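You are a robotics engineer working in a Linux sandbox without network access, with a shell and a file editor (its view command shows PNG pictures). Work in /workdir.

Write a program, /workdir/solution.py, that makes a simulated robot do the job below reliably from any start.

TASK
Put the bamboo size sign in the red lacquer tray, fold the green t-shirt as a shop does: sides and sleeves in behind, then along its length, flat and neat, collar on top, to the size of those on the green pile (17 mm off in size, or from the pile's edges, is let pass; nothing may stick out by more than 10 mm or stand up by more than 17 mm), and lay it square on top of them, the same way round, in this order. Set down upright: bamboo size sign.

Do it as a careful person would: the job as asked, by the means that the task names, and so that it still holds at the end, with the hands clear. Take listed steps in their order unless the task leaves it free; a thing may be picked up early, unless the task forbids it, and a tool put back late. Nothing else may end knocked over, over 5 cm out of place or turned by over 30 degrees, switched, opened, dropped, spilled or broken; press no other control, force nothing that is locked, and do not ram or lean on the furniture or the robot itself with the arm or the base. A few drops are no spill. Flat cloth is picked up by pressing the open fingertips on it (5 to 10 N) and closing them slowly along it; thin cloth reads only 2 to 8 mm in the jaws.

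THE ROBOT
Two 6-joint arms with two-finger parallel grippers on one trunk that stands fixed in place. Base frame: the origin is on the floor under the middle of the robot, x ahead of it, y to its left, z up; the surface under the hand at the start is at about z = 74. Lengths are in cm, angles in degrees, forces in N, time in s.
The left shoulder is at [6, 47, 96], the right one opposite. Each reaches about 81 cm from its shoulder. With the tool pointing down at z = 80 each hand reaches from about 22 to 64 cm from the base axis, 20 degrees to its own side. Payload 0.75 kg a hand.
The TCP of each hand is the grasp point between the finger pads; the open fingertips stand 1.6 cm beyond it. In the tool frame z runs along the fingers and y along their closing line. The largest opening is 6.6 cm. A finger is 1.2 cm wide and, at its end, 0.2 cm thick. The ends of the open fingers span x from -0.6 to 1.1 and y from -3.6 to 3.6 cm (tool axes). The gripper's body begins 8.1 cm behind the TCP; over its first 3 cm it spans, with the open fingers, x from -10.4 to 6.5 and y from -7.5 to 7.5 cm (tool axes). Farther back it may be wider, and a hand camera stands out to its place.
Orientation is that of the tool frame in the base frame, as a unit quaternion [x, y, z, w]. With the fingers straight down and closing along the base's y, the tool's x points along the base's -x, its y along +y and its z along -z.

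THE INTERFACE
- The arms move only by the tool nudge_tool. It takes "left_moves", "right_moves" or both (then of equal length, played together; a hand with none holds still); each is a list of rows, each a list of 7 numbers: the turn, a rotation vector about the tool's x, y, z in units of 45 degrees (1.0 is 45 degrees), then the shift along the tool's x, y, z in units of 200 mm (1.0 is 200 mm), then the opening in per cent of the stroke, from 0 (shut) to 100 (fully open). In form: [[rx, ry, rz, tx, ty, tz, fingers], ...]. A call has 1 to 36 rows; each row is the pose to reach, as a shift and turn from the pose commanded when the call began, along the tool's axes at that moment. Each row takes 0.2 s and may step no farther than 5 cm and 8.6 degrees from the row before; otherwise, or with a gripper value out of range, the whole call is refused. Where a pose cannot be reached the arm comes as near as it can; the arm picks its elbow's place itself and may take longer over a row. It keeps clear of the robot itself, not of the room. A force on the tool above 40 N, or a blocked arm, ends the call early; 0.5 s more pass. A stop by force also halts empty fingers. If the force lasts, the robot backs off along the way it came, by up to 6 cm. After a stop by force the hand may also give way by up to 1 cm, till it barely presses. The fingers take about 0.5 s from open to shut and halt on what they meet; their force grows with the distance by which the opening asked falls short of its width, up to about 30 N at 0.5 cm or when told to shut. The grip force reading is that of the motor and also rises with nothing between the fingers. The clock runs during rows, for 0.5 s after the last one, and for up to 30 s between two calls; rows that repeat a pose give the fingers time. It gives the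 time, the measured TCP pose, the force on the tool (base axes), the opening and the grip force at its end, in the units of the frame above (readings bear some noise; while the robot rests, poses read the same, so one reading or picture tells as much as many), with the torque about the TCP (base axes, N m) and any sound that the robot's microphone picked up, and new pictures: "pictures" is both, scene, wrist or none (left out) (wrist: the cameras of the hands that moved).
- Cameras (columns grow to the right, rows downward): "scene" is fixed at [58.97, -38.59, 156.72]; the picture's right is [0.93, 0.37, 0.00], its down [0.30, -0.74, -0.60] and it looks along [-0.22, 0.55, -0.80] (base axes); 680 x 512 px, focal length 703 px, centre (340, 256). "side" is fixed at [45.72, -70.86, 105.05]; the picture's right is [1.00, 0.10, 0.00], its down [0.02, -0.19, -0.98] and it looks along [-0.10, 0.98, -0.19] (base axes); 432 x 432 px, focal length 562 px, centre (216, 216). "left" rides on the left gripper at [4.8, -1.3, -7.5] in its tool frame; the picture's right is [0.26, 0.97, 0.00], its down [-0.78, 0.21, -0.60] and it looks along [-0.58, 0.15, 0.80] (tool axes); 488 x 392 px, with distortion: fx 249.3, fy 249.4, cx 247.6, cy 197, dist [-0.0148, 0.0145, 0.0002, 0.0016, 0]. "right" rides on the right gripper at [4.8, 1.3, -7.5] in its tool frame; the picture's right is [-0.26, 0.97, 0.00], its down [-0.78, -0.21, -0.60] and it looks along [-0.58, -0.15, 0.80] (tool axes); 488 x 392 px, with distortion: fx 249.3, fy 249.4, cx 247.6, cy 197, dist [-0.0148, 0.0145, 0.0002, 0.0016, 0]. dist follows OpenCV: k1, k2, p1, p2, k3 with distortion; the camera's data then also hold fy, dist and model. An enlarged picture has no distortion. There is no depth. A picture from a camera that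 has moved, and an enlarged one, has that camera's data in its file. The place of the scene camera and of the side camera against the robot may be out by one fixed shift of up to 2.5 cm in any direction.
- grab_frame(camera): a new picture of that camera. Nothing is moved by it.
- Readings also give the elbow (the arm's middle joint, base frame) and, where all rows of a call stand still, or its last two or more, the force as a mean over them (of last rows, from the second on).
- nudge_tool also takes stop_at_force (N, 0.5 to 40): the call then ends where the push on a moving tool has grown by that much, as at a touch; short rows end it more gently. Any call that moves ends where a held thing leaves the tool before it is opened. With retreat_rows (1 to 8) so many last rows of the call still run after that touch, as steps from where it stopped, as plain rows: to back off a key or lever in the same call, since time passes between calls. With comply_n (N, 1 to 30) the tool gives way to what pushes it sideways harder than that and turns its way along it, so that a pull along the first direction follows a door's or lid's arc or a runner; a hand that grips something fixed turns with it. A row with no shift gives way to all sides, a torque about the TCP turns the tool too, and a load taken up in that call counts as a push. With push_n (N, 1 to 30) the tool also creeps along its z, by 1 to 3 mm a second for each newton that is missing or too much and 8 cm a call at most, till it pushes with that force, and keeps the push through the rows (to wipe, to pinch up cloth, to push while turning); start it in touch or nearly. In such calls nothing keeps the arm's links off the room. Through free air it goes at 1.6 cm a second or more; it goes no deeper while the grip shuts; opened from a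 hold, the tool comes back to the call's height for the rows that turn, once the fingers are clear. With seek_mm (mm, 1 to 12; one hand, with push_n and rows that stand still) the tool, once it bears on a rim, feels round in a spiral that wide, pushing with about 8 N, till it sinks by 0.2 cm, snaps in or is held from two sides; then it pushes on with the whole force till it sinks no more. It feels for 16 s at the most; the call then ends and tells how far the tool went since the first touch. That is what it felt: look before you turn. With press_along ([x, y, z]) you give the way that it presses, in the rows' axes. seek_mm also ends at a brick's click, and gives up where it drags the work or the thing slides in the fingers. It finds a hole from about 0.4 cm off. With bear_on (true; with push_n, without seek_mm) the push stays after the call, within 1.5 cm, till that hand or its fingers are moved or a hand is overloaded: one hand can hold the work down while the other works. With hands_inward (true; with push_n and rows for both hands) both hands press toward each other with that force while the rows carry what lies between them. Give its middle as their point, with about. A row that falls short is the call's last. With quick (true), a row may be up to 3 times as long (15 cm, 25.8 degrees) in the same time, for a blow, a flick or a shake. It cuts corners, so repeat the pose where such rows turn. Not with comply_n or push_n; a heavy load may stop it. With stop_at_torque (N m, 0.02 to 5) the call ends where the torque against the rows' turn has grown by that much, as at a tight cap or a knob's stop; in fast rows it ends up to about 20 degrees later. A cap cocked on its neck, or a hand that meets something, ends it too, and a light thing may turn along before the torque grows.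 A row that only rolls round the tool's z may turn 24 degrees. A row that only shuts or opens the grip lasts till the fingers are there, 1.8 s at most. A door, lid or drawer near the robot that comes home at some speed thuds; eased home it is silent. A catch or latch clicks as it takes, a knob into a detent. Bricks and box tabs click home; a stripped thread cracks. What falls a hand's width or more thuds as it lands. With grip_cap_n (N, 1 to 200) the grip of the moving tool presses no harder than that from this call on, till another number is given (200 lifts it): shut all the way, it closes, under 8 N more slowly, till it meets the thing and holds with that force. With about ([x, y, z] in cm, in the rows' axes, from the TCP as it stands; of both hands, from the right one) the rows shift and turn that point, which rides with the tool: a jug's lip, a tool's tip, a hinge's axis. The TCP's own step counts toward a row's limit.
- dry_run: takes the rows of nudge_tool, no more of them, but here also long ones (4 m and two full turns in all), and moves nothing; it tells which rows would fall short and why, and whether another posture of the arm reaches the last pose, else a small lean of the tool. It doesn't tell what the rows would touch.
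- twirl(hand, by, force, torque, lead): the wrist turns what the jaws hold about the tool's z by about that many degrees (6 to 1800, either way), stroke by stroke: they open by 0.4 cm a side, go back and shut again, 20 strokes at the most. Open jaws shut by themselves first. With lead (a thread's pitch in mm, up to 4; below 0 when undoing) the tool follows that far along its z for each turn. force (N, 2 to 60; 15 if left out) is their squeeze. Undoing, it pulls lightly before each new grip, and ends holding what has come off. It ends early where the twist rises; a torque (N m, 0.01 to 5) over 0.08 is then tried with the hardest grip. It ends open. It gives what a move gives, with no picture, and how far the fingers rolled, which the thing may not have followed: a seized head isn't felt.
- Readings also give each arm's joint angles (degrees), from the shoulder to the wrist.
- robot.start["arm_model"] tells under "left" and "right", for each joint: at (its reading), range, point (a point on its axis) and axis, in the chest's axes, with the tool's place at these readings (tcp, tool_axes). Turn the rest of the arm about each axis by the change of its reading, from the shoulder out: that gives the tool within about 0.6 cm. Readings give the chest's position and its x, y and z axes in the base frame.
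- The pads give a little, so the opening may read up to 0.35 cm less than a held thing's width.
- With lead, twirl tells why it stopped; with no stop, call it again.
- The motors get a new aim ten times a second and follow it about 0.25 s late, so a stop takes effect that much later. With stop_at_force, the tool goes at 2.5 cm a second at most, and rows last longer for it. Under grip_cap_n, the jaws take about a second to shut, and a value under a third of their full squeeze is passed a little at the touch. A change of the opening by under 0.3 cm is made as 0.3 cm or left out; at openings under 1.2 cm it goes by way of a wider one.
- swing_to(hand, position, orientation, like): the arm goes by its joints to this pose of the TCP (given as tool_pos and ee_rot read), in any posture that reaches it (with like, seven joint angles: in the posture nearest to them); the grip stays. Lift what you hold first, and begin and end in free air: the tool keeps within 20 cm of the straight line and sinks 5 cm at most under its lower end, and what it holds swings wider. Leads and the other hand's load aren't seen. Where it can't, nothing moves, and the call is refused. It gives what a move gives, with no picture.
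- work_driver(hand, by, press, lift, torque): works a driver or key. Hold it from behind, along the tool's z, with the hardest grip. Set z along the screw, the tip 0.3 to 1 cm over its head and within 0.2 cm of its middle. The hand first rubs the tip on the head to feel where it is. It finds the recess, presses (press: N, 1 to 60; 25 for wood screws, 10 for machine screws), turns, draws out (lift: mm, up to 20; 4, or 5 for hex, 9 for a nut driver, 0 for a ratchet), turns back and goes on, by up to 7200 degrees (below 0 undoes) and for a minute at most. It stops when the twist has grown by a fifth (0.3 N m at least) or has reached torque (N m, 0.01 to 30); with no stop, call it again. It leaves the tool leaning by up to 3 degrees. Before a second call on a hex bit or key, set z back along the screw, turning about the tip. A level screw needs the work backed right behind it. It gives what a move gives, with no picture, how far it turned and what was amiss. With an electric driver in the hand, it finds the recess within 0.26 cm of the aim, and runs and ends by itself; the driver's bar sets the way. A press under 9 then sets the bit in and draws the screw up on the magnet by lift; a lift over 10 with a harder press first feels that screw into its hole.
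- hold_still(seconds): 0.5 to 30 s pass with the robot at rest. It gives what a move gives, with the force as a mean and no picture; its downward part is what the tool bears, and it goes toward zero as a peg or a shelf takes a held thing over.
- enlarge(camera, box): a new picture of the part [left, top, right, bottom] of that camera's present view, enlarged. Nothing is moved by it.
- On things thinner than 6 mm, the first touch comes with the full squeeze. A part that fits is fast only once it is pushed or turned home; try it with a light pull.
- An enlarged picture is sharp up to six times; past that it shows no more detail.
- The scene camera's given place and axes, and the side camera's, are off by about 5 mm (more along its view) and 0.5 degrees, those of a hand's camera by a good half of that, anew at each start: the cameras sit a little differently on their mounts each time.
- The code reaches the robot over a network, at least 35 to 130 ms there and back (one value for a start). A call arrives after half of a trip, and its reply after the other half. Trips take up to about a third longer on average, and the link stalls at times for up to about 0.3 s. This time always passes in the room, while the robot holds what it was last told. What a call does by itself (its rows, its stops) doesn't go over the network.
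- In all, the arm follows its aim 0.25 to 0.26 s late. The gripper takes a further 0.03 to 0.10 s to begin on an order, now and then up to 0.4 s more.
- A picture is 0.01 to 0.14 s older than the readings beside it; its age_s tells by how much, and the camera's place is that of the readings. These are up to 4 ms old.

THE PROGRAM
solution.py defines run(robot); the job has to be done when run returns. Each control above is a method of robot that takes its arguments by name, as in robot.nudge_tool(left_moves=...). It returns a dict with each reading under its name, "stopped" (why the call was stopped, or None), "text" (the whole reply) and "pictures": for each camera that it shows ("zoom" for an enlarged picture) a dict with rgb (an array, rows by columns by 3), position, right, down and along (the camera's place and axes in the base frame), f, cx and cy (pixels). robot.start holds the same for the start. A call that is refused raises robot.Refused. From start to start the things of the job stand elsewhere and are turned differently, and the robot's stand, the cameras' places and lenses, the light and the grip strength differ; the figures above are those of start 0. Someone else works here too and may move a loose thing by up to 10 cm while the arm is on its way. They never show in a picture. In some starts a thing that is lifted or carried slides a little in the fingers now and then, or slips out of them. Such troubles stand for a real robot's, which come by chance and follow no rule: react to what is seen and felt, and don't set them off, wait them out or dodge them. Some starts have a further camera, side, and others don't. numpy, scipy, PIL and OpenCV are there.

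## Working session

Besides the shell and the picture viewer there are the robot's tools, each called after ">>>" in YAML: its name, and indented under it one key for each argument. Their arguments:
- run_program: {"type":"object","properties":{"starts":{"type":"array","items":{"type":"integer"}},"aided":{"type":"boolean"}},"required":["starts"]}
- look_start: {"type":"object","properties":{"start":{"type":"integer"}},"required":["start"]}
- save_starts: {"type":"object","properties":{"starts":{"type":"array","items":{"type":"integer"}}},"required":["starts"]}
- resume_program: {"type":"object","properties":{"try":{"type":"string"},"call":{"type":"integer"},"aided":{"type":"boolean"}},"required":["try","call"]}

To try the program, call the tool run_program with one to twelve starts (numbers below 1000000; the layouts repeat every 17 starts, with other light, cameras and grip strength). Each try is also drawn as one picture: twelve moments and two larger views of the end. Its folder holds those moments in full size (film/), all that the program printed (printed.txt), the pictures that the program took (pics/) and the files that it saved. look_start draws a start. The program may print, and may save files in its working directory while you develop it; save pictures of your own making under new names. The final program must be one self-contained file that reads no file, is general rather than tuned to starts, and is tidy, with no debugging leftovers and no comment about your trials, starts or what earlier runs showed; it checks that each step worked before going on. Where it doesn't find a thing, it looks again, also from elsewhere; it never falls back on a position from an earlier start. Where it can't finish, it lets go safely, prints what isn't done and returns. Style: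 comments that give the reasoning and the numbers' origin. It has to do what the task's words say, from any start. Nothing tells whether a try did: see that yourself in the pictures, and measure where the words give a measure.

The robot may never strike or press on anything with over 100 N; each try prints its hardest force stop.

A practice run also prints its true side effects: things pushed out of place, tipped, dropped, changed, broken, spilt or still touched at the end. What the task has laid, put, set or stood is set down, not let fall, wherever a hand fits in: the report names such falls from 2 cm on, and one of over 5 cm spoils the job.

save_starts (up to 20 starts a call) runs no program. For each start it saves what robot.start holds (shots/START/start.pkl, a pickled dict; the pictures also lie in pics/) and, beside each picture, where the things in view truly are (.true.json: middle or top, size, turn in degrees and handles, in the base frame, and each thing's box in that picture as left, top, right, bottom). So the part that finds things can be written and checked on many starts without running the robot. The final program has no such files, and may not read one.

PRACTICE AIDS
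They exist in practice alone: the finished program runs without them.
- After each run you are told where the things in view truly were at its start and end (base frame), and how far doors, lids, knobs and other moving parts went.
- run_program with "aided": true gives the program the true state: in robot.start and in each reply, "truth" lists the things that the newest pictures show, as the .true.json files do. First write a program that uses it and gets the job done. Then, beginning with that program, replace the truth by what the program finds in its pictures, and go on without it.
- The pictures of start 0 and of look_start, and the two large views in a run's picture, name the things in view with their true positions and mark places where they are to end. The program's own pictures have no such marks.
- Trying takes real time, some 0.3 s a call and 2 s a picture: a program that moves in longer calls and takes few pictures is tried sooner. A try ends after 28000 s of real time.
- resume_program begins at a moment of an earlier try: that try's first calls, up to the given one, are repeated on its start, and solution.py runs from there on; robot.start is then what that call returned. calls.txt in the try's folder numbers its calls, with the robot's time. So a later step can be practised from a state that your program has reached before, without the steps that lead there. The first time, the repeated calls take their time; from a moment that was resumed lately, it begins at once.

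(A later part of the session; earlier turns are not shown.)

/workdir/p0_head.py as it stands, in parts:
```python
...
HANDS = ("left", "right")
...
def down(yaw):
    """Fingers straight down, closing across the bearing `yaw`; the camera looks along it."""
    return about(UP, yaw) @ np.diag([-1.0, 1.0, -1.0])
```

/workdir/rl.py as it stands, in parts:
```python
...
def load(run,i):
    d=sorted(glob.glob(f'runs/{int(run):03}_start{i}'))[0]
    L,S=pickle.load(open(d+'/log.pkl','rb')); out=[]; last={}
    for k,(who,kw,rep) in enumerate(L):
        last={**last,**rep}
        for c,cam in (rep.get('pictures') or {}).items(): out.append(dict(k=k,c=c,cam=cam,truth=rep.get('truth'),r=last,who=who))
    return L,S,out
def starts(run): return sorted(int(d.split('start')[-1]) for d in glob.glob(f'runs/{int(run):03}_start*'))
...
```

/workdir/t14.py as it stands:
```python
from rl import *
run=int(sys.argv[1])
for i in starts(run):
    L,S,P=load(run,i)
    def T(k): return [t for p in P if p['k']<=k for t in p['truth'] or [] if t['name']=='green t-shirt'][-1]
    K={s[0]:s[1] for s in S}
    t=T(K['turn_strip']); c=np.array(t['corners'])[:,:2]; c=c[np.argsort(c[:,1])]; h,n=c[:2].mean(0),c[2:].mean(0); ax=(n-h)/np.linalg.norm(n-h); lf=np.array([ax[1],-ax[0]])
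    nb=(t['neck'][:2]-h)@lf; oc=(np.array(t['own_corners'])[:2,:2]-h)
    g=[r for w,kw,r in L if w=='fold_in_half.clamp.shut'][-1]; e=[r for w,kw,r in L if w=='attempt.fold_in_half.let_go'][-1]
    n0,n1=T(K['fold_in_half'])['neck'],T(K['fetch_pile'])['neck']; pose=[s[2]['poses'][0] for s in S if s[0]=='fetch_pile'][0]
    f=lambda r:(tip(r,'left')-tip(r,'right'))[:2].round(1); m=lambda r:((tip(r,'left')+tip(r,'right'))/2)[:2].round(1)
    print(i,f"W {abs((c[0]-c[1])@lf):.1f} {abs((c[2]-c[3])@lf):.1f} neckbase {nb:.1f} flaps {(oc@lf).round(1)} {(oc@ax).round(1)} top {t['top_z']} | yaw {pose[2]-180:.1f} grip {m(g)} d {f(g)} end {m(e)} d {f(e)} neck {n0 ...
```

```bash
cd /workdir && cut -c1-230 runs/016_start100/log.txt | tail -n +2; python3 ends.py 16 6 return_pile.look:left:0 2>&1 | tail -3
```

```text
== survey (after call 0) cpu=0.3
[1] survey.look.travel t=2.2 | l [30.9, 39.0, 115.7] F=[-2, 0, -5] w=6.61 g=0 | r [39.8, -37.2, 113.4] F=[-5, -1, -5] w=6.61 g=0
  # match 0.58 0.67 0.69
  # seen [1.0, 1.0, 0.82, 0.46]
  # errors [0.08, 0.16, 0.21, 2.47, 0.22, 1.27] [-0.0, -0.1, -0.01, -1.21, -0.82, -6.16] [-0.35, -0.31, -1.13, 0.1, 0.29, 0.28]
  # poses [24.17, -10.79, -3.17] [55.12, 31.65, -89.26] [33.22, 30.35, 6.02] [34.63, 30.03, 4.15]
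== move_sign (after call 4) cpu=0.5
  # sign match 0.87 [1.0] [33.31, 29.95, -80.66]
[5] attempt.move_sign.travel t=4.5 | l [32.9, 33.2, 89.0] F=[1, 0, 2] w=6.61 g=0
  # sign near [0.93, 0.47, 0.04] [33.09, 29.98, -81.16] [-0.14, -0.23, -0.19, 0.51, 1.54, -1.81]
[7] attempt.move_sign t=6.0 | l [33.6, 29.8, 80.6] F=[1, 1, 3] w=6.61 g=0
[9] attempt.move_sign t=7.3 | l [33.5, 29.7, 80.5] F=[-2, 0, 3] w=2.93 g=24
[10] attempt.move_sign.shift t=8.3 | l [32.8, 29.8, 82.7] F=[-1, 1, -5] w=2.93 g=25
  # sign width 2.93 2.31
[11] attempt.move_sign t=10.8 | l [54.8, 30.8, 82.5] F=[-8, 1, 0] w=2.93 g=25
  # tray [0.82] [55.15, 31.71, -89.37] [0.03, 0.06, -0.24, 0.26, 0.13, -0.02]
[15] attempt.move_sign t=12.5 | l [54.9, 30.8, 78.2] F=[-5, 1, 2] w=2.93 g=25
[16] attempt.move_sign.shift t=14.3 | l [55.2, 30.7, 77.4] F=[-5, 0, 7] w=2.93 g=25
[17] attempt.move_sign t=15.3 | l [55.3, 30.8, 77.2] F=[-1, -1, 3] w=5.54 g=0
[18] attempt.move_sign.shift t=16.7 | l [54.8, 30.9, 84.7] F=[-1, 0, -3] w=5.54 g=0
[19] move_sign.look.travel t=18.9 | l [31.1, 39.0, 115.3] F=[-1, 2, -4] w=6.61 g=0 | r [39.9, -37.2, 113.6] F=[-2, 0, -1] w=6.61 g=0
  # placed 0.7 [0.8] [55.01, 30.84, -70.48]
== turn_shirt (after call 22) cpu=0.8
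  # shirt 0.94 [1.0, 0.81, 0.45] [24.18, -10.8, -3.15]
[23] slide.hover.travel t=21.6 | l [60.7, 3.4, 82.9] F=[-9, 8, 1] w=0.0 g=17 | r [31.9, -20.9, 84.0] F=[1, 0, 2] w=0.0 g=17
[24] turn_shirt.slide.hover t=23.0 | l [61.0, 3.2, 76.0] F=[-10, 8, 3] w=0.0 g=18 | r [32.0, -20.8, 76.8] F=[2, 0, 3] w=0.0 g=17
[25] slide.press.shift t=25.2 | l [61.1, 3.1, 75.1] F=[0, 1, 5] w=0.0 g=17 | r [31.7, -21.2, 74.2] F=[-1, -1, 7] w=0.0 g=17
[26] turn_shirt.slide.carry t=30.6 | l [29.6, 5.7, 74.4] F=[-1, 5, 7] w=0.0 g=17 | r [55.0, -23.1, 74.3] F=[-9, -5, 5] w=0.0 g=17
[27] turn_shirt.slide.shift t=31.6 | l [28.6, 6.2, 78.6] F=[0, 1, -4] w=0.0 g=18 | r [54.4, -23.3, 78.3] F=[1, 0, -4] w=0.0 g=17
[28] turn_shirt.look.travel t=33.8 | l [31.3, 38.5, 115.3] F=[-1, 0, -5] w=6.58 g=0 | r [40.0, -37.1, 113.1] F=[-1, 1, -4] w=6.61 g=0
  # shirt 0.92 [0.83, 0.66, 0.36] [44.88, -30.91, 88.2]
== fold_first_side (after call 30) cpu=1.2
  # part [43.4, -31.67, 86.12] 1.0
  # part [44.85, -30.7, 87.53] 1.0
[31] pinch.hover.travel t=36.0 | l [36.3, 7.9, 83.6] F=[-4, 6, 0] w=3.57 g=0 | r [36.0, -26.6, 84.4] F=[0, -1, 2] w=3.62 g=0
[32] fold_first_side.pinch.hover t=37.4 | l [36.8, 7.2, 77.0] F=[1, 0, 2] w=3.57 g=0 | r [36.1, -26.4, 77.3] F=[1, 0, 3] w=3.62 g=0
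  # hand error left [0.47, 0.37, 0.2, 0.66, -0.71, 0.06] [0.15, 0.0, 0.0]
  # hand error right [0.28, -0.07, -0.14, -0.12, -0.54, -4.39] [0.26, 0.0, 0.0]
[35] pinch.press.shift t=40.7 | l [35.7, 7.6, 74.4] F=[2, 0, 9] w=3.57 g=0 | r [35.6, -26.7, 74.3] F=[1, 0, 8] w=3.62 g=0
[36] fold_first_side.pinch.shut t=43.7 | l [35.6, 7.4, 74.4] F=[-2, 4, 10] w=0.35 g=26 | r [35.7, -26.6, 74.3] F=[-1, -1, 10] w=0.35 g=25
[37] attempt.fold_first_side.carry t=47.1 | l [24.1, 10.2, 111.8] F=[1, -2, -4] w=0.35 g=25 | r [23.3, -25.8, 112.5] F=[0, 2, -4] w=0.35 g=25
[38] attempt.fold_first_side.carry t=52.4 | l [61.5, 9.9, 75.7] F=[-2, 0, 2] w=0.35 g=25 | r [60.3, -25.1, 75.4] F=[-9, -3, 3] w=0.35 g=25
[39] attempt.fold_first_side t=58.0 | l [61.5, 10.2, 75.3] F=[-9, 7, 2] w=2.44 g=0 | r [60.5, -25.3, 75.4] F=[-7, -3, 1] w=2.44 g=0
[41] attempt.fold_first_side.carry t=59.7 | l [63.4, 11.2, 80.5] F=[1, 0, -4] w=2.44 g=0 | r [62.8, -25.9, 81.7] F=[7, 3, -4] w=2.44 g=0
[42] fold_first_side.look.travel t=62.0 | l [31.4, 38.6, 115.2] F=[-1, 1, -5] w=6.61 g=0 | r [40.0, -37.0, 113.2] F=[0, 0, -4] w=6.61 g=0
== fold_second_side (after call 44) cpu=1.7
  # part [55.57, -28.87, 90.81] 1.0
  # part [55.66, -28.32, 91.09] 1.0
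  # far [8.68, 8.63]
[45] clamp.hover.travel t=64.2 | l [30.5, 3.2, 83.5] F=[-4, 8, 0] w=4.64 g=0 | r [39.3, -26.2, 84.4] F=[0, 0, 2] w=4.64 g=0
[46] fold_second_side.clamp.hover t=65.6 | l [30.9, 2.4, 77.0] F=[1, -2, 3] w=4.64 g=0 | r [39.3, -26.1, 77.3] F=[2, 0, 3] w=4.64 g=0
  # hand error left [0.63, 0.21, -0.18, 2.06, -0.17, 0.14] [0.33, 0.0, 0.0]
  # hand error right [0.37, 0.12, -0.07, -0.19, 0.31, -4.52] [0.41, 0.0, 0.0]
[49] clamp.press.shift t=68.2 | l [29.8, 2.9, 74.6] F=[3, -4, 5] w=4.61 g=0 | r [38.7, -26.5, 74.4] F=[-4, -3, 13] w=4.67 g=0
[52] fold_second_side.clamp.shut t=70.3 | l [31.4, 3.5, 74.3] F=[-6, 5, 9] w=0.23 g=25 | r [41.0, -26.2, 74.2] F=[-6, -2, 5] w=0.2 g=25
[55] attempt.fold_second_side.carry t=74.4 | l [58.3, 3.9, 75.8] F=[2, -2, 2] w=0.23 g=25 | r [53.0, -25.5, 74.6] F=[12, 6, -1] w=0.2 g=25
  # ends [0.51, -0.84, -0.03] [-0.55, 0.53, -0.71]
[56] attempt.fold_second_side.let_go t=75.5 | l [58.3, 3.9, 75.8] F=[-12, 7, 4] w=2.38 g=0 | r [53.1, -25.4, 74.9] F=[10, 3, 1] w=2.35 g=0
[58] fold_second_side.let_go.carry t=77.3 | l [61.7, 3.2, 80.5] F=[-2, 2, -3] w=2.41 g=0 | r [56.9, -25.4, 80.9] F=[1, 0, -4] w=2.41 g=0
[59] fold_second_side.look.travel t=80.0 | l [31.5, 38.6, 115.1] F=[0, 0, -4] w=6.61 g=0 | r [39.8, -36.9, 113.3] F=[0, 1, -3] w=6.58 g=0
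== turn_strip (after call 62) cpu=2.2
  # strip 0.86 [56.02, -28.24, 89.25] [17.54, 18.35]
[63] slide.hover.travel t=82.5 | l [54.7, -1.6, 83.7] F=[-10, 10, 0] w=0.0 g=19 | r [58.6, -25.4, 84.1] F=[-12, -5, 0] w=0.0 g=19
[64] turn_strip.slide.hover t=83.9 | l [55.1, -2.0, 77.4] F=[0, -1, 3] w=0.0 g=19 | r [59.1, -25.1, 77.6] F=[1, 1, 2] w=0.0 g=20
[65] slide.press.shift t=86.1 | l [54.3, -1.3, 75.2] F=[-8, 8, 7] w=0.0 g=20 | r [59.1, -25.1, 74.4] F=[-11, -6, 11] w=0.0 g=19
[66] turn_strip.slide.carry t=92.2 | l [28.3, -3.2, 74.8] F=[6, -7, 8] w=0.0 g=20 | r [53.1, 2.7, 74.7] F=[0, -4, 6] w=0.0 g=20
[67] turn_strip.slide.shift t=93.2 | l [26.6, -2.6, 78.6] F=[0, 0, -4] w=0.0 g=19 | r [51.4, 2.9, 77.7] F=[8, 8, -4] w=0.0 g=19
[68] turn_strip.look.travel t=95.8 | l [31.5, 38.2, 115.3] F=[-1, 0, -4] w=6.61 g=0 | r [40.4, -36.5, 112.1] F=[-1, 1, -4] w=6.58 g=0
[69] turn_strip.look.settle t=96.7 | r [40.1, -36.9, 113.0] F=[-2, 0, -4] w=6.58 g=0
== fold_in_half (after call 71) cpu=2.4
  # strip 0.68 [55.62, -1.09, 181.25] [17.39, 18.04]
[72] clamp.hover.travel t=99.6 | l [55.6, 4.2, 83.6] F=[-6, 2, 1] w=5.19 g=0 | r [55.1, -7.3, 83.1] F=[2, 1, 2] w=5.22 g=0
[73] fold_in_half.clamp.hover t=101.0 | l [55.7, 4.1, 76.6] F=[-10, 6, 3] w=5.19 g=0 | r [54.9, -7.4, 76.0] F=[-3, -1, 2] w=5.22 g=0
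  # hand error left [-0.2, 0.24, 0.1, 0.26, 0.29, -0.41] [0.04, 0.0, 0.0]
  # hand error right [-0.01, 0.02, -0.01, 0.08, -0.02, -0.34] [0.05, 0.0, 0.0]
[76] clamp.press.shift t=103.6 | l [55.7, 4.3, 75.0] F=[4, -2, 8] w=5.22 g=1 | r [55.3, -7.3, 74.7] F=[6, 3, 7] w=5.13 g=0
[79] fold_in_half.clamp.shut t=105.6 | l [53.1, 4.2, 74.9] F=[-6, 3, 8] w=0.32 g=22 | r [53.2, -7.4, 74.7] F=[11, 4, 7] w=0.61 g=4
[82] attempt.fold_in_half.check_grip t=106.6 | l [53.1, 4.2, 74.9] F=[-4, 3, 8] w=0.32 g=21 | r [53.2, -7.4, 74.7] F=[9, 5, 8] w=0.61 g=4
[83] attempt.fold_in_half.carry t=112.7 | l [30.4, 2.8, 80.1] F=[1, -1, 2] w=0.32 g=21 | r [29.4, -8.2, 80.4] F=[2, 1, 2] w=0.58 g=3
[84] attempt.fold_in_half.carry t=113.9 | l [29.2, 2.8, 76.8] F=[2, 0, 2] w=0.32 g=21 | r [27.9, -8.2, 77.2] F=[2, 2, 2] w=0.58 g=4
[85] attempt.fold_in_half.let_go t=114.9 | l [29.1, 2.9, 76.6] F=[0, 1, 1] w=2.41 g=0 | r [27.8, -8.2, 77.2] F=[0, 0, 3] w=2.38 g=0
[87] fold_in_half.let_go.carry t=116.7 | l [25.3, 3.3, 83.2] F=[2, -2, -4] w=2.41 g=0 | r [24.0, -9.0, 83.8] F=[1, 0, -4] w=2.38 g=0
[88] attempt.fold_in_half t=117.9 | l [34.5, 18.8, 96.2] F=[0, 0, -3] w=2.41 g=0 | r [33.4, -20.3, 97.2] F=[-3, -1, -2] w=2.38 g=0
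  # packet aim [36.0, -1.52, 181.25]
[89] fold_in_half.look.travel t=120.1 | l [31.6, 37.7, 114.7] F=[0, -1, -3] w=6.61 g=0 | r [40.0, -36.9, 112.9] F=[0, 1, -5] w=6.58 g=0
[90] fold_in_half.look.settle t=120.9 | l [31.2, 38.8, 115.1] F=[-1, 0, -3] w=6.61 g=0
== fetch_pile (after call 93) cpu=2.7
  # packet [35.41, -1.95, 178.43] [20.77, 18.47] [9.1, 9.32] [9.13, 9.4] [10.46, 10.27]
[94] fetch_pile.push_pile.travel t=122.7 | l [33.6, 41.5, 87.0] F=[2, 0, 3] w=6.61 g=0
[95] attempt.fetch_pile.push_pile t=124.3 | l [33.7, 41.5, 77.8] F=[2, -1, 2] w=6.61 g=0
  # hand error left [0.0, 0.0, 0.0, 0.0, 0.0, 0.0] [0.0, 0.0]
[97] attempt.fetch_pile.push_pile t=127.2 | l [33.5, 32.4, 74.7] F=[-4, 2, 3] w=6.61 g=0
[98] attempt.fetch_pile.push_pile t=128.6 | l [33.1, 33.9, 86.0] F=[-1, 0, -4] w=6.61 g=0
[99] fetch_pile.look.travel t=130.4 | l [30.9, 39.2, 115.4] F=[-3, 2, -6] w=6.61 g=0 | r [40.1, -37.0, 113.1] F=[0, 2, -2] w=6.58 g=0
  # pile [0.84, 0.65, 0.92] [33.06, 22.87, 0.24] [34.46, 22.43, -0.66]
== lay_on_pile (after call 102) cpu=2.9
[103] lay_on_pile.hover.travel t=133.1 | l [25.0, 29.7, 89.6] F=[1, 0, 2] w=6.61 g=0 | r [24.5, 15.5, 88.5] F=[-5, -14, -1] w=6.58 g=0
[104] attempt.lay_on_pile.hover t=134.4 | l [25.0, 29.7, 82.6] F=[0, 0, 3] w=6.61 g=0 | r [24.8, 15.8, 82.1] F=[1, 2, 2] w=6.58 g=0
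  # hand error left [-0.03, 0.09, -0.2, 1.43, 0.02, -0.84] [0.11, 0.25, 0.0]
  # hand error right [-0.05, -0.28, -0.31, 0.56, 0.57, -4.22] [0.13, 0.22, 0.06]
[107] clamp.hover.travel t=136.2 | l [44.6, 5.0, 85.1] F=[-8, 7, -1] w=6.61 g=0 | r [43.9, -9.5, 84.2] F=[0, -1, -3] w=6.58 g=0
[108] lay_on_pile.clamp.hover t=137.6 | l [45.0, 4.7, 78.7] F=[2, 0, 2] w=6.61 g=0 | r [44.3, -9.1, 79.1] F=[0, 0, 2] w=6.58 g=0
  # hand error left [0.18, 0.4, -0.17, 0.27, -0.5, -0.25] [0.25, 0.0, 0.0]
  # hand error right [-0.41, -0.34, 0.23, -0.14, 0.85, 0.42] [0.14, 0.0, 0.0]
[111] clamp.press.shift t=140.6 | l [44.6, 4.3, 75.3] F=[-10, 9, 7] w=6.53 g=0 | r [44.6, -8.5, 75.1] F=[-10, -10, 10] w=6.5 g=0
[114] lay_on_pile.clamp.shut t=143.1 | l [41.4, 3.7, 75.1] F=[9, -2, 9] w=0.84 g=25 | r [41.4, -7.6, 74.8] F=[6, 3, 9] w=0.87 g=24
[117] attempt.lay_on_pile.check_grip t=144.1 | l [41.4, 3.7, 75.1] F=[8, -3, 10] w=0.84 g=24 | r [41.4, -7.6, 74.8] F=[6, 3, 9] w=0.87 g=25
[118] attempt.lay_on_pile.carry t=147.7 | l [42.9, 4.0, 99.9] F=[-9, 8, -4] w=0.75 g=21 | r [42.8, -8.6, 100.0] F=[-8, -5, -2] w=0.72 g=23
[121] attempt.lay_on_pile.carry t=152.0 | l [46.6, 29.0, 95.1] F=[0, -4, 2] w=0.75 g=22 | r [46.3, 16.4, 94.2] F=[-1, -1, 2] w=0.72 g=22
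[124] attempt.lay_on_pile.carry t=154.9 | l [32.5, 29.4, 91.1] F=[6, -5, -1] w=0.75 g=22 | r [32.1, 16.2, 90.3] F=[-6, -11, -1] w=0.72 g=22
  # lag [0.26, 0.06, 0.08] [0.77, 0.26, 0.91]
[127] attempt.lay_on_pile.carry t=157.1 | l [27.7, 29.5, 83.4] F=[2, -3, 2] w=0.75 g=22 | r [27.8, 16.2, 83.0] F=[-6, -10, 0] w=0.72 g=22
  # lag [0.06, 0.02, -0.47] [0.61, 0.51, 0.77]
[128] attempt.lay_on_pile.carry t=158.3 | l [25.3, 29.5, 80.4] F=[2, -1, 4] w=0.75 g=22 | r [25.5, 16.5, 80.8] F=[-1, -3, 3] w=0.72 g=22
  # lag [-0.2, -0.06, -0.46] [0.24, 0.45, 0.37]
[132] attempt.lay_on_pile.let_go t=164.6 | l [25.3, 29.5, 80.4] F=[-1, 0, 1] w=3.04 g=0 | r [25.3, 16.2, 80.3] F=[-3, -6, 1] w=3.02 g=0
[134] lay_on_pile.let_go.carry t=166.3 | l [19.8, 30.0, 87.1] F=[0, 1, -4] w=3.04 g=0 | r [20.7, 15.9, 85.7] F=[0, 0, -4] w=3.02 g=0
[137] attempt.lay_on_pile t=167.7 | l [23.5, 29.9, 84.6] F=[-4, 1, -1] w=2.0 g=0 | r [23.7, 15.8, 83.7] F=[-4, -12, 1] w=2.0 g=0
[138] attempt.lay_on_pile.shift t=169.9 | l [24.2, 29.4, 80.5] F=[2, 0, 4] w=2.0 g=0 | r [23.9, 16.6, 79.3] F=[-5, -15, 6] w=2.0 g=0
[139] attempt.lay_on_pile.shift t=171.4 | l [23.3, 29.7, 85.7] F=[0, 1, -4] w=2.0 g=0 | r [23.7, 16.2, 82.5] F=[3, 7, -3] w=2.0 g=0
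[140] lay_on_pile.look.travel t=174.0 | l [30.8, 39.1, 115.9] F=[-5, 0, -5] w=6.61 g=0 | r [39.9, -37.4, 113.6] F=[-1, 0, -5] w=6.61 g=0
== return_pile (after call 144) cpu=3.6
[145] return_pile.push_pile.travel t=177.0 | l [33.2, 11.9, 86.7] F=[-5, 8, 0] w=6.61 g=0
[146] attempt.return_pile.push_pile t=178.6 | l [33.4, 11.5, 78.0] F=[1, -2, 2] w=6.61 g=0
  # hand error left [0.36, 0.19, 0.48, 0.52, -1.44, -0.07] [0.0, 0.13]
[148] attempt.return_pile.push_pile t=181.5 | l [32.9, 20.4, 74.3] F=[4, -6, -2] w=6.61 g=0
[149] attempt.return_pile.push_pile t=182.9 | l [33.2, 19.1, 85.7] F=[0, 2, -3] w=6.61 g=0
[150] return_pile.look.travel t=185.9 | l [30.9, 39.1, 115.9] F=[-4, 0, -6] w=6.61 g=0 | r [39.9, -37.4, 113.9] F=[0, 2, -2] w=6.61 g=0
```

View /workdir/v/a.jpg

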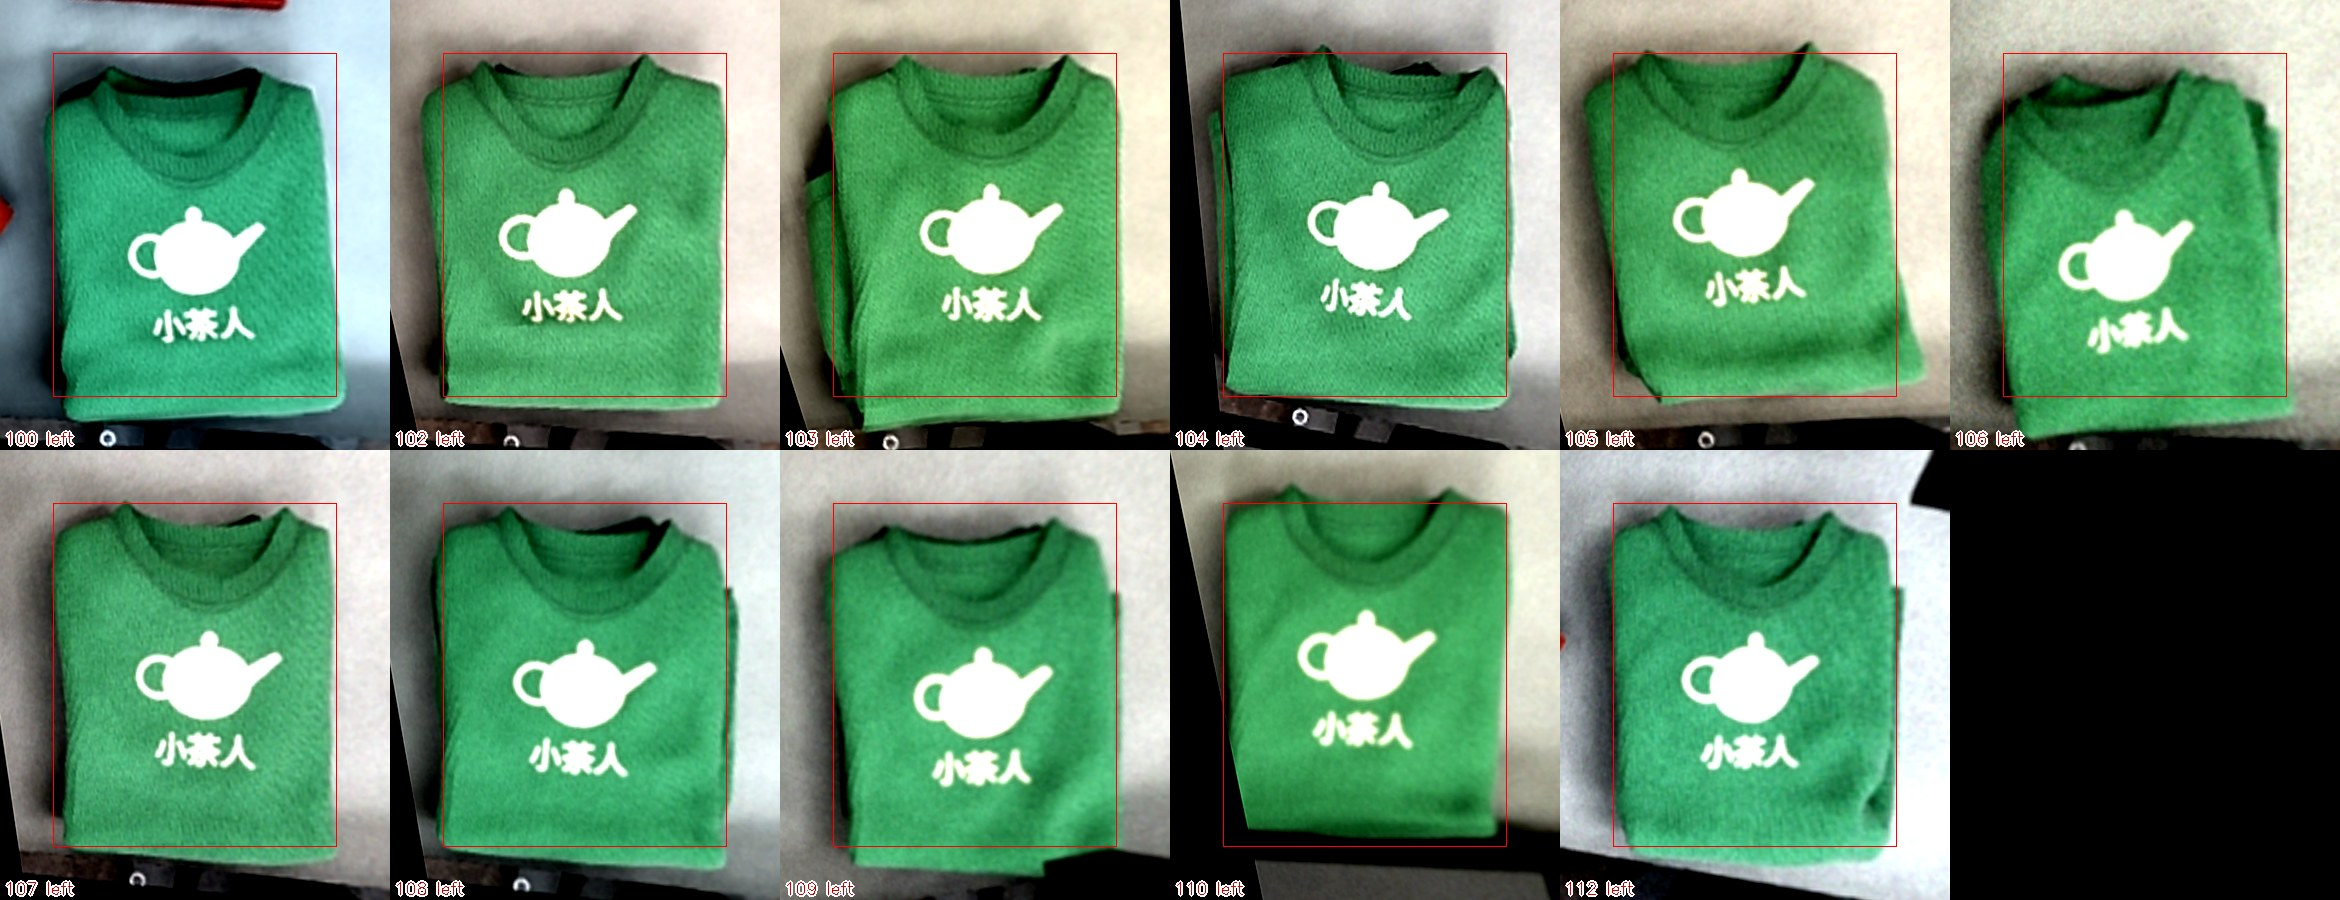

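```bash
cd /workdir && grep -B2 "TEXT" runs/016_start*/log.txt | cut -c1-330 | sed 's/runs.016_start//; s/log.txt//' | head -70; grep -h "# ends" runs/016_start*/log.txt runs/015_start*/log.txt | python3 -c "
import sys,re,numpy as np
A=np.array([[float(x) for x in re.findall(r'-?[\d.]+',l)] for l in sys.stdin]); print(A.mean(0).round(2),A.std(0).round(2))"; python3 t14.py 16
```

```text
102/-[86] attempt.fold_in_half.let_go t=118.2 | l [28.0, 4.7, 76.8] F=[1, 0, 3] w=2.44 g=0 | r [28.2, -7.4, 77.0] F=[1, 0, 3] w=2.38 g=0
102/-[88] fold_in_half.let_go.carry t=119.4 | l [25.5, 5.0, 76.1] F=[3, -4, -5] w=2.44 g=0 | r [25.0, -7.8, 77.2] F=[3, 5, -4] w=2.38 g=0
102/:   TEXT ["left hand out of reach, approached as far as the arm can: row 2 (row 2: the arm would meet the robot's body; short by 1.0 cm and 0.0 degrees)"]
--
102/-[132] attempt.lay_on_pile.let_go t=166.1 | l [25.3, 29.7, 80.3] F=[0, 0, 1] w=3.04 g=0 | r [25.7, 16.7, 79.7] F=[0, -1, 0] w=3.0 g=0
102/-[134] lay_on_pile.let_go.carry t=167.3 | l [22.7, 30.1, 80.2] F=[3, -3, -2] w=3.04 g=0 | r [22.6, 16.3, 79.4] F=[5, 12, -2] w=3.0 g=0
102/:   TEXT ["left hand out of reach, approached as far as the arm can: row 2 (row 2: the arm would meet the robot's body; short by 1.3 cm and 0.0 degrees)"]
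--
103/-[132] lay_on_pile.let_go.carry t=173.9 | l [19.3, 31.5, 87.0] F=[0, 1, -4] w=3.0 g=0 | r [19.5, 17.4, 85.7] F=[2, 1, -3] w=2.98 g=0
103/-[135] attempt.lay_on_pile t=175.4 | l [23.4, 29.9, 83.8] F=[-4, 3, 1] w=1.95 g=0 | r [22.7, 18.5, 84.9] F=[-1, -5, 0] w=1.99 g=0
103/:   TEXT ['right hand out of reach, approached as far as the arm can: row 3 (row 3: joint 2 at its end (1 is at the shoulder); short by 1.0 cm and 0.0 degrees)']
--
105/-  # hand error left [-0.0, 0.0, -0.0, 0.0, 0.0, 0.0] [0.0, 0.0]
105/-[96] attempt.fetch_pile.push_pile t=129.1 STOP=stopped in row 7 (left hand): the force on the tool passed its limit at 40 N (the readings are from after the stop); the commanded pose is now the measured one | l [34.7, 43.6, 75.1] F=[-1, -1, 1] w=6.55 g=0
105/:   TEXT ['stops so far: 1, the hardest at 40 N', 'stopped in row 7 (left hand): the force on the tool passed its limit at 40 N (the readings are from after the stop); the commanded pose is now the measured one']
105/-[97] attempt.fetch_pile.push_pile t=130.9 | l [33.2, 35.2, 86.8] F=[0, 0, -3] w=6.55 g=0
105/:   TEXT ['stops so far: 1, the hardest at 40 N']
105/-[98] fetch_pile.look.travel t=132.7 | l [30.9, 39.3, 115.8] F=[-2, 2, -4] w=6.55 g=0 | r [40.4, -36.6, 112.8] F=[3, 0, 2] w=6.59 g=0
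105/:   TEXT ['stops so far: 1, the hardest at 40 N']
--
105/-== lay_on_pile (after call 101) cpu=3.0
105/-[102] lay_on_pile.hover.travel t=135.4 | l [25.3, 33.9, 89.8] F=[1, 0, 2] w=6.55 g=0 | r [24.6, 21.5, 88.6] F=[-4, -13, -1] w=6.59 g=0
105/:   TEXT ['stops so far: 1, the hardest at 40 N']
105/-[103] attempt.lay_on_pile.hover t=136.8 | l [25.3, 33.7, 82.9] F=[1, 0, 4] w=6.55 g=0 | r [24.9, 21.8, 82.3] F=[1, 2, 2] w=6.59 g=0
105/:   TEXT ['stops so far: 1, the hardest at 40 N']
--
105/-  # hand error right [0.51, -0.09, -0.11, -0.69, -0.92, -0.43] [0.01, 0.18, 0.0]
105/-[106] clamp.hover.travel t=138.7 | l [44.5, 4.7, 85.5] F=[-10, 7, -1] w=6.55 g=0 | r [44.0, -7.7, 84.1] F=[-2, -2, -2] w=6.59 g=0
105/:   TEXT ['stops so far: 1, the hardest at 40 N']
105/-[107] lay_on_pile.clamp.hover t=140.1 | l [44.8, 4.4, 79.1] F=[2, -2, 3] w=6.55 g=0 | r [44.4, -7.4, 78.8] F=[2, 0, 3] w=6.59 g=0
105/:   TEXT ['stops so far: 1, the hardest at 40 N']
--
105/-  # hand error right [-0.07, -0.78, 0.29, -0.98, 0.36, 0.56] [0.15, 0.0, 0.0]
105/-[110] clamp.press.shift t=142.8 | l [44.5, 4.0, 75.2] F=[-6, 8, 7] w=6.51 g=0 | r [44.0, -7.0, 74.7] F=[-9, -10, 10] w=6.51 g=0
105/:   TEXT ['stops so far: 1, the hardest at 40 N']
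105/-[113] lay_on_pile.clamp.shut t=145.3 | l [41.5, 3.5, 75.7] F=[-1, 2, 10] w=0.78 g=27 | r [40.6, -5.9, 74.0] F=[5, 1, 7] w=0.84 g=15
105/:   TEXT ['stops so far: 1, the hardest at 40 N']
105/-[116] attempt.lay_on_pile.check_grip t=146.3 | l [41.5, 3.5, 75.7] F=[-1, 2, 10] w=0.78 g=27 | r [40.6, -5.9, 74.0] F=[4, 1, 8] w=0.84 g=16
105/:   TEXT ['stops so far: 1, the hardest at 40 N']
105/-[117] attempt.lay_on_pile.carry t=150.1 | l [43.0, 3.9, 99.6] F=[-10, 9, -5] w=0.71 g=25 | r [42.6, -7.0, 100.1] F=[-7, -6, -4] w=0.71 g=12
105/:   TEXT ['stops so far: 1, the hardest at 40 N']
105/-[120] attempt.lay_on_pile.carry t=154.7 | l [46.5, 32.0, 94.9] F=[1, -4, 2] w=0.71 g=25 | r [45.8, 20.9, 94.1] F=[-9, -7, 2] w=0.71 g=12
105/:   TEXT ['stops so far: 1, the hardest at 40 N']
105/-[123] attempt.lay_on_pile.carry t=157.7 | l [32.4, 32.8, 90.8] F=[6, -6, 0] w=0.71 g=25 | r [31.3, 21.5, 90.6] F=[-4, -4, -1] w=0.71 g=12
105/:   TEXT ['stops so far: 1, the hardest at 40 N']
105/-  # lag [0.36, 0.51, 0.44] [0.54, -0.67, 0.64]
105/-[126] attempt.lay_on_pile.carry t=159.7 | l [27.9, 33.2, 83.5] F=[1, -9, 3] w=0.71 g=25 | r [26.5, 21.5, 84.1] F=[1, 8, 1] w=0.71 g=12
105/:   TEXT ['stops so far: 1, the hardest at 40 N']
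105/-  # lag [0.02, 0.81, -0.19] [0.63, -1.14, -0.56]
105/-[127] attempt.lay_on_pile.carry t=160.8 | l [25.3, 33.4, 80.5] F=[3, -11, 4] w=0.71 g=25 | r [23.9, 21.4, 80.9] F=[2, 12, 0] w=0.71 g=12
105/:   TEXT ['stops so far: 1, the hardest at 40 N']
105/-  # lag [-0.25, 0.97, -0.29] [0.87, -1.42, -1.05]
105/-[131] attempt.lay_on_pile.let_go t=162.1 | l [25.0, 34.1, 80.1] F=[2, -2, 1] w=4.51 g=0 | r [24.4, 20.7, 80.0] F=[1, 0, 3] w=4.51 g=0
105/:   TEXT ['stops so far: 1, the hardest at 40 N']
105/-[133] lay_on_pile.let_go.carry t=163.6 | l [22.0, 34.8, 86.9] F=[-1, 1, -3] w=4.54 g=0 | r [22.7, 19.9, 84.7] F=[0, 0, -3] w=4.51 g=0
105/:   TEXT ['stops so far: 1, the hardest at 40 N']
105/-[136] attempt.lay_on_pile t=165.2 | l [22.8, 34.3, 85.7] F=[-5, 1, 0] w=3.23 g=0 | r [23.1, 20.6, 85.8] F=[-2, -8, 1] w=3.21 g=0
105/:   TEXT ['right hand out of reach, approached as far as the arm can: row 1 (row 1: joint 2 at its end (1 is at the shoulder); short by 0.4 cm and 2.0 degrees)', 'stops so far: 1, the hardest at 40 N']
105/-[137] attempt.lay_on_pile.shift t=166.0 | l [23.3, 34.1, 84.9] F=[2, 1, 2] w=2.04 g=0 | r [23.1, 20.6, 85.8] F=[-2, -7, 1] w=2.02 g=0
105/:   TEXT ['right hand out of reach, approached as far as the arm can: row 1 (row 1: joint 2 at its end (1 is at the shoulder); short by 1.1 cm and 1.0 degrees)', 'stops so far: 1, the hardest at 40 N']
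105/-[138] attempt.lay_on_pile.shift t=167.4 | l [22.8, 34.3, 90.2] F=[-1, 1, -4] w=2.04 g=0 | r [22.8, 20.6, 90.1] F=[5, 17, 0] w=2.02 g=0
105/:   TEXT ['stops so far: 1, the hardest at 40 N']
105/-[139] lay_on_pile.look.travel t=169.9 | l [30.6, 38.9, 115.6] F=[-4, 0, -6] w=6.55 g=0 | r [40.0, -37.5, 113.0] F=[4, 1, 1] w=6.59 g=0
105/:   TEXT ['stops so far: 1, the hardest at 40 N']
105/-== return_pile (after call 143) cpu=3.6
105/-[144] return_pile.push_pile.travel t=172.9 | l [32.3, 15.3, 86.5] F=[-4, 7, -1] w=6.55 g=0
105/:   TEXT ['stops so far: 1, the hardest at 40 N']
105/-[145] attempt.return_pile.push_pile t=174.5 | l [32.5, 14.7, 77.8] F=[1, -2, 1] w=6.55 g=0
105/:   TEXT ['stops so far: 1, the hardest at 40 N']
105/-  # hand error left [0.0, 0.0, 0.0, 0.0, 0.0, 0.0] [0.0, 0.0]
[ 0.3  -0.5   0.15 -0.13  0.6   0.16] [0.31 0.36 0.33 0.29 0.22 0.37]
100 W 15.7 16.7 neckbase 0.3 flaps [ 1.4 -1.9] [0.5 1.1] top 76.4 | yaw 1.3 grip [53.1 -1.6] d [-0.1 11.7] end [28.4 -2.6] d [ 1.3 11.1] neck -0.5->-1.5 off -0.8
101 W 17.2 15.9 neckbase -0.2 flaps [ 2.2 -0.9] [0.3 1.1] top 76.5 | yaw 3.8 grip [52.7 -0. ] d [ 1. 11.] end [28.8 -2.2] d [ 0.1 10.3] neck -1.4->-0.6 off -1.8
102 W 17.2 17.4 neckbase 0.6 flaps [ 1.  -2.2] [-0.1  0.8] top 76.5 | yaw 1.9 grip [53.  -0.1] d [ 0.9 11.3] end [28.1 -1.4] d [-0.3 12.1] neck 0.3->0.3 off -1.1
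103 W 16.3 17.0 neckbase -0.6 flaps [ 1.1 -1.9] [0.9 0.4] top 76.5 | yaw -2.6 grip [52.2 -2. ] d [ 1.8 11.5] end [28.  -0.8] d [ 0.9 11.4] neck 1.0->-1.8 off 0.4
104 W 16.7 15.5 neckbase -2.5 flaps [-0.3 -6.5] [ 1.5 -1. ] top 77.7 | yaw -1.3 grip [53.7 -1.1] d [-1.6 11.7] end [27.6 -0.3] d [ 1.2 11.3] neck -1.0->0.4 off -3.2
105 W 16.3 17.6 neckbase 0.6 flaps [ 0.8 -2.9] [0.5 0.1] top 76.5 | yaw -1.1 grip [51.8 -1. ] d [ 1.  11.7] end [28.  -0.8] d [ 0.1 10.8] neck 0.9->-0.9 off 0.7
106 W 16.1 17.6 neckbase -0.9 flaps [ 1.4 -2.4] [0.7 0.1] top 76.4 | yaw -0.5 grip [53.6 -0.8] d [-0.8 11.3] end [29.3 -0.8] d [ 0.8 10.3] neck -0.4->1.5 off -3.2
107 W 16.6 16.2 neckbase 0.0 flaps [ 1.2 -0.5] [0.4 1.2] top 76.2 | yaw 0.8 grip [52.9 -1.1] d [-0.2 10.8] end [28.4 -1.5] d [-0.1 10.1] neck -0.4->-1.2 off -0.3
108 W 16.9 16.8 neckbase -0.5 flaps [ 0.7 -3.9] [0.2 0.4] top 77.3 | yaw -0.9 grip [52.6 -1.8] d [-0.4 12.4] end [28.3 -1.3] d [ 1.4 12.5] neck -0.1->1.9 off -3.7
109 W 17.8 16.5 neckbase -0.8 flaps [ 1.8 -2.3] [0.8 0.3] top 76.7 | yaw 3.5 grip [53.1 -0.1] d [-0.  11.4] end [29.2 -1.7] d [ 0.2 10. ] neck -1.0->-0.9 off -1.6
110 W 15.5 17.1 neckbase -0.9 flaps [ 1.3 -1.7] [0.5 0.8] top 76.4 | yaw 0.8 grip [52.1 -1.7] d [-0.3 10.8] end [27.8 -2. ] d [-0.9 11.5] neck -0.7->-2.6 off -0.3
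112 W 16.7 16.7 neckbase -0.6 flaps [ 0.1 -2.4] [0.7 0.4] top 77.2 | yaw 4.9 grip [52.2 -0.1] d [-1.4 11.7] end [28.7 -2.5] d [-0.9 11. ] neck -1.8->0.3 off -3.4
```

```bash
cd /workdir && cat > t17.py <<'E'
"""hand rotation errors in the tool frame: lookout against hovers"""
from rl import *
import re
rows={h:[] for h in HANDS}
for run in map(int,sys.argv[1:]):
  for i in starts(run):
    L,S,P=load(run,i); st=S[1][2]
    txt=open(f'runs/{run:03}_start{i}/log.txt').read()
    E=[(h,np.array(eval(e)),eval(s)) for h,e,s in re.findall(r'hand error (\w+) (\[.*?\]) (\[.*?\])',txt)]
    Q=[p for p in P if 'hand_error' in p['who']]
    for (h,e,s),p in zip(E,Q):
        stg=[x[0] for x in S if x[1]<p['k']][-1]
        R=Rotation.from_quat(p['r'][h+'_ee_rot']).as_matrix(); R0=down(-90 if h=='left' else 78)
        rows[h].append((stg,R0.T@st['errors'][h][3:],R.T@e[3:],st['errors'][h][3:],e[3:],st['errors'][h][:3],e[:3]))
for h in HANDS:
  for stg in ('fold_first_side','fold_second_side','fold_in_half','lay_on_pile'):
    A=np.array([r[1:] for r in rows[h] if r[0]==stg])
    f=lambda a,b:[(round(float((a[:,k]@b[:,k])/(a[:,k]@a[:,k])),2),round(float(np.corrcoef(a[:,k],b[:,k])[0,1]),2)) for k in range(3)]
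    print(h,stg,len(A),'tool',f(A[:,0],A[:,1]),'base',f(A[:,2],A[:,3]),'rms',np.sqrt((A[:,0]**2).mean(0)).round(1),np.sqrt((A[:,1]**2).mean(0)).round(1),'shift',A[:,5].mean(0).round(2),A[:,5].std(0).round(2))
E
python3 t17.py 15 16
```

```text
left fold_first_side 27 tool [(0.06, 0.34), (0.22, 0.55), (1.01, 0.81)] base [(0.22, 0.55), (0.04, 0.26), (1.01, 0.81)] rms [1.4 1.9 2. ] [0.5 0.8 2.4] shift [0.28 0.04 0.1 ] [0.14 0.38 0.14]
left fold_second_side 24 tool [(-0.11, -0.04), (0.2, 0.39), (1.06, 0.83)] base [(0.4, 0.64), (0.13, 0.55), (1.05, 0.83)] rms [1.3 1.8 2. ] [0.8 1.2 2.6] shift [0.27 0.02 0.08] [0.29 0.45 0.24]
left fold_in_half 24 tool [(0.04, 0.04), (0.07, 0.44), (0.25, 0.58)] base [(-0.01, -0.05), (-0.0, 0.06), (0.31, 0.6)] rms [1.3 1.8 2. ] [0.8 0.3 1. ] shift [ 0.17 -0.02 -0.06] [0.35 0.29 0.13]
left lay_on_pile 40 tool [(-0.02, 0.08), (0.19, 0.62), (0.45, 0.66)] base [(0.17, 0.57), (0.1, 0.35), (0.51, 0.65)] rms [1.3 1.9 1.7] [0.9 0.6 1.1] shift [ 0.2   0.04 -0.  ] [0.23 0.14 0.15]
right fold_first_side 27 tool [(0.24, 0.51), (0.09, 0.16), (0.56, 0.72)] base [(0.06, 0.06), (0.3, 0.59), (0.56, 0.72)] rms [1.3 1.5 2.1] [0.6 0.5 1.7] shift [ 0.06 -0.03 -0.02] [0.17 0.26 0.12]
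right fold_second_side 24 tool [(0.33, 0.65), (0.46, 0.87), (0.68, 0.7)] base [(0.51, 0.88), (0.29, 0.56), (0.7, 0.73)] rms [1.2 1.5 2.1] [0.7 0.8 2.2] shift [ 0.24 -0.08  0.07] [0.16 0.31 0.1 ]
right fold_in_half 24 tool [(0.03, 0.08), (0.04, 0.48), (0.14, 0.45)] base [(-0.03, -0.24), (-0.01, -0.19), (0.16, 0.45)] rms [1.2 1.5 2.1] [0.5 0.2 0.6] shift [ 0.12 -0.07  0.01] [0.26 0.24 0.09]
right lay_on_pile 40 tool [(0.09, 0.11), (0.05, 0.11), (0.22, 0.44)] base [(0.03, 0.07), (-0.17, -0.33), (0.19, 0.34)] rms [1.2 1.4 2.1] [0.9 0.6 1.1] shift [ 0.09 -0.18  0.01] [0.34 0.29 0.16]
```

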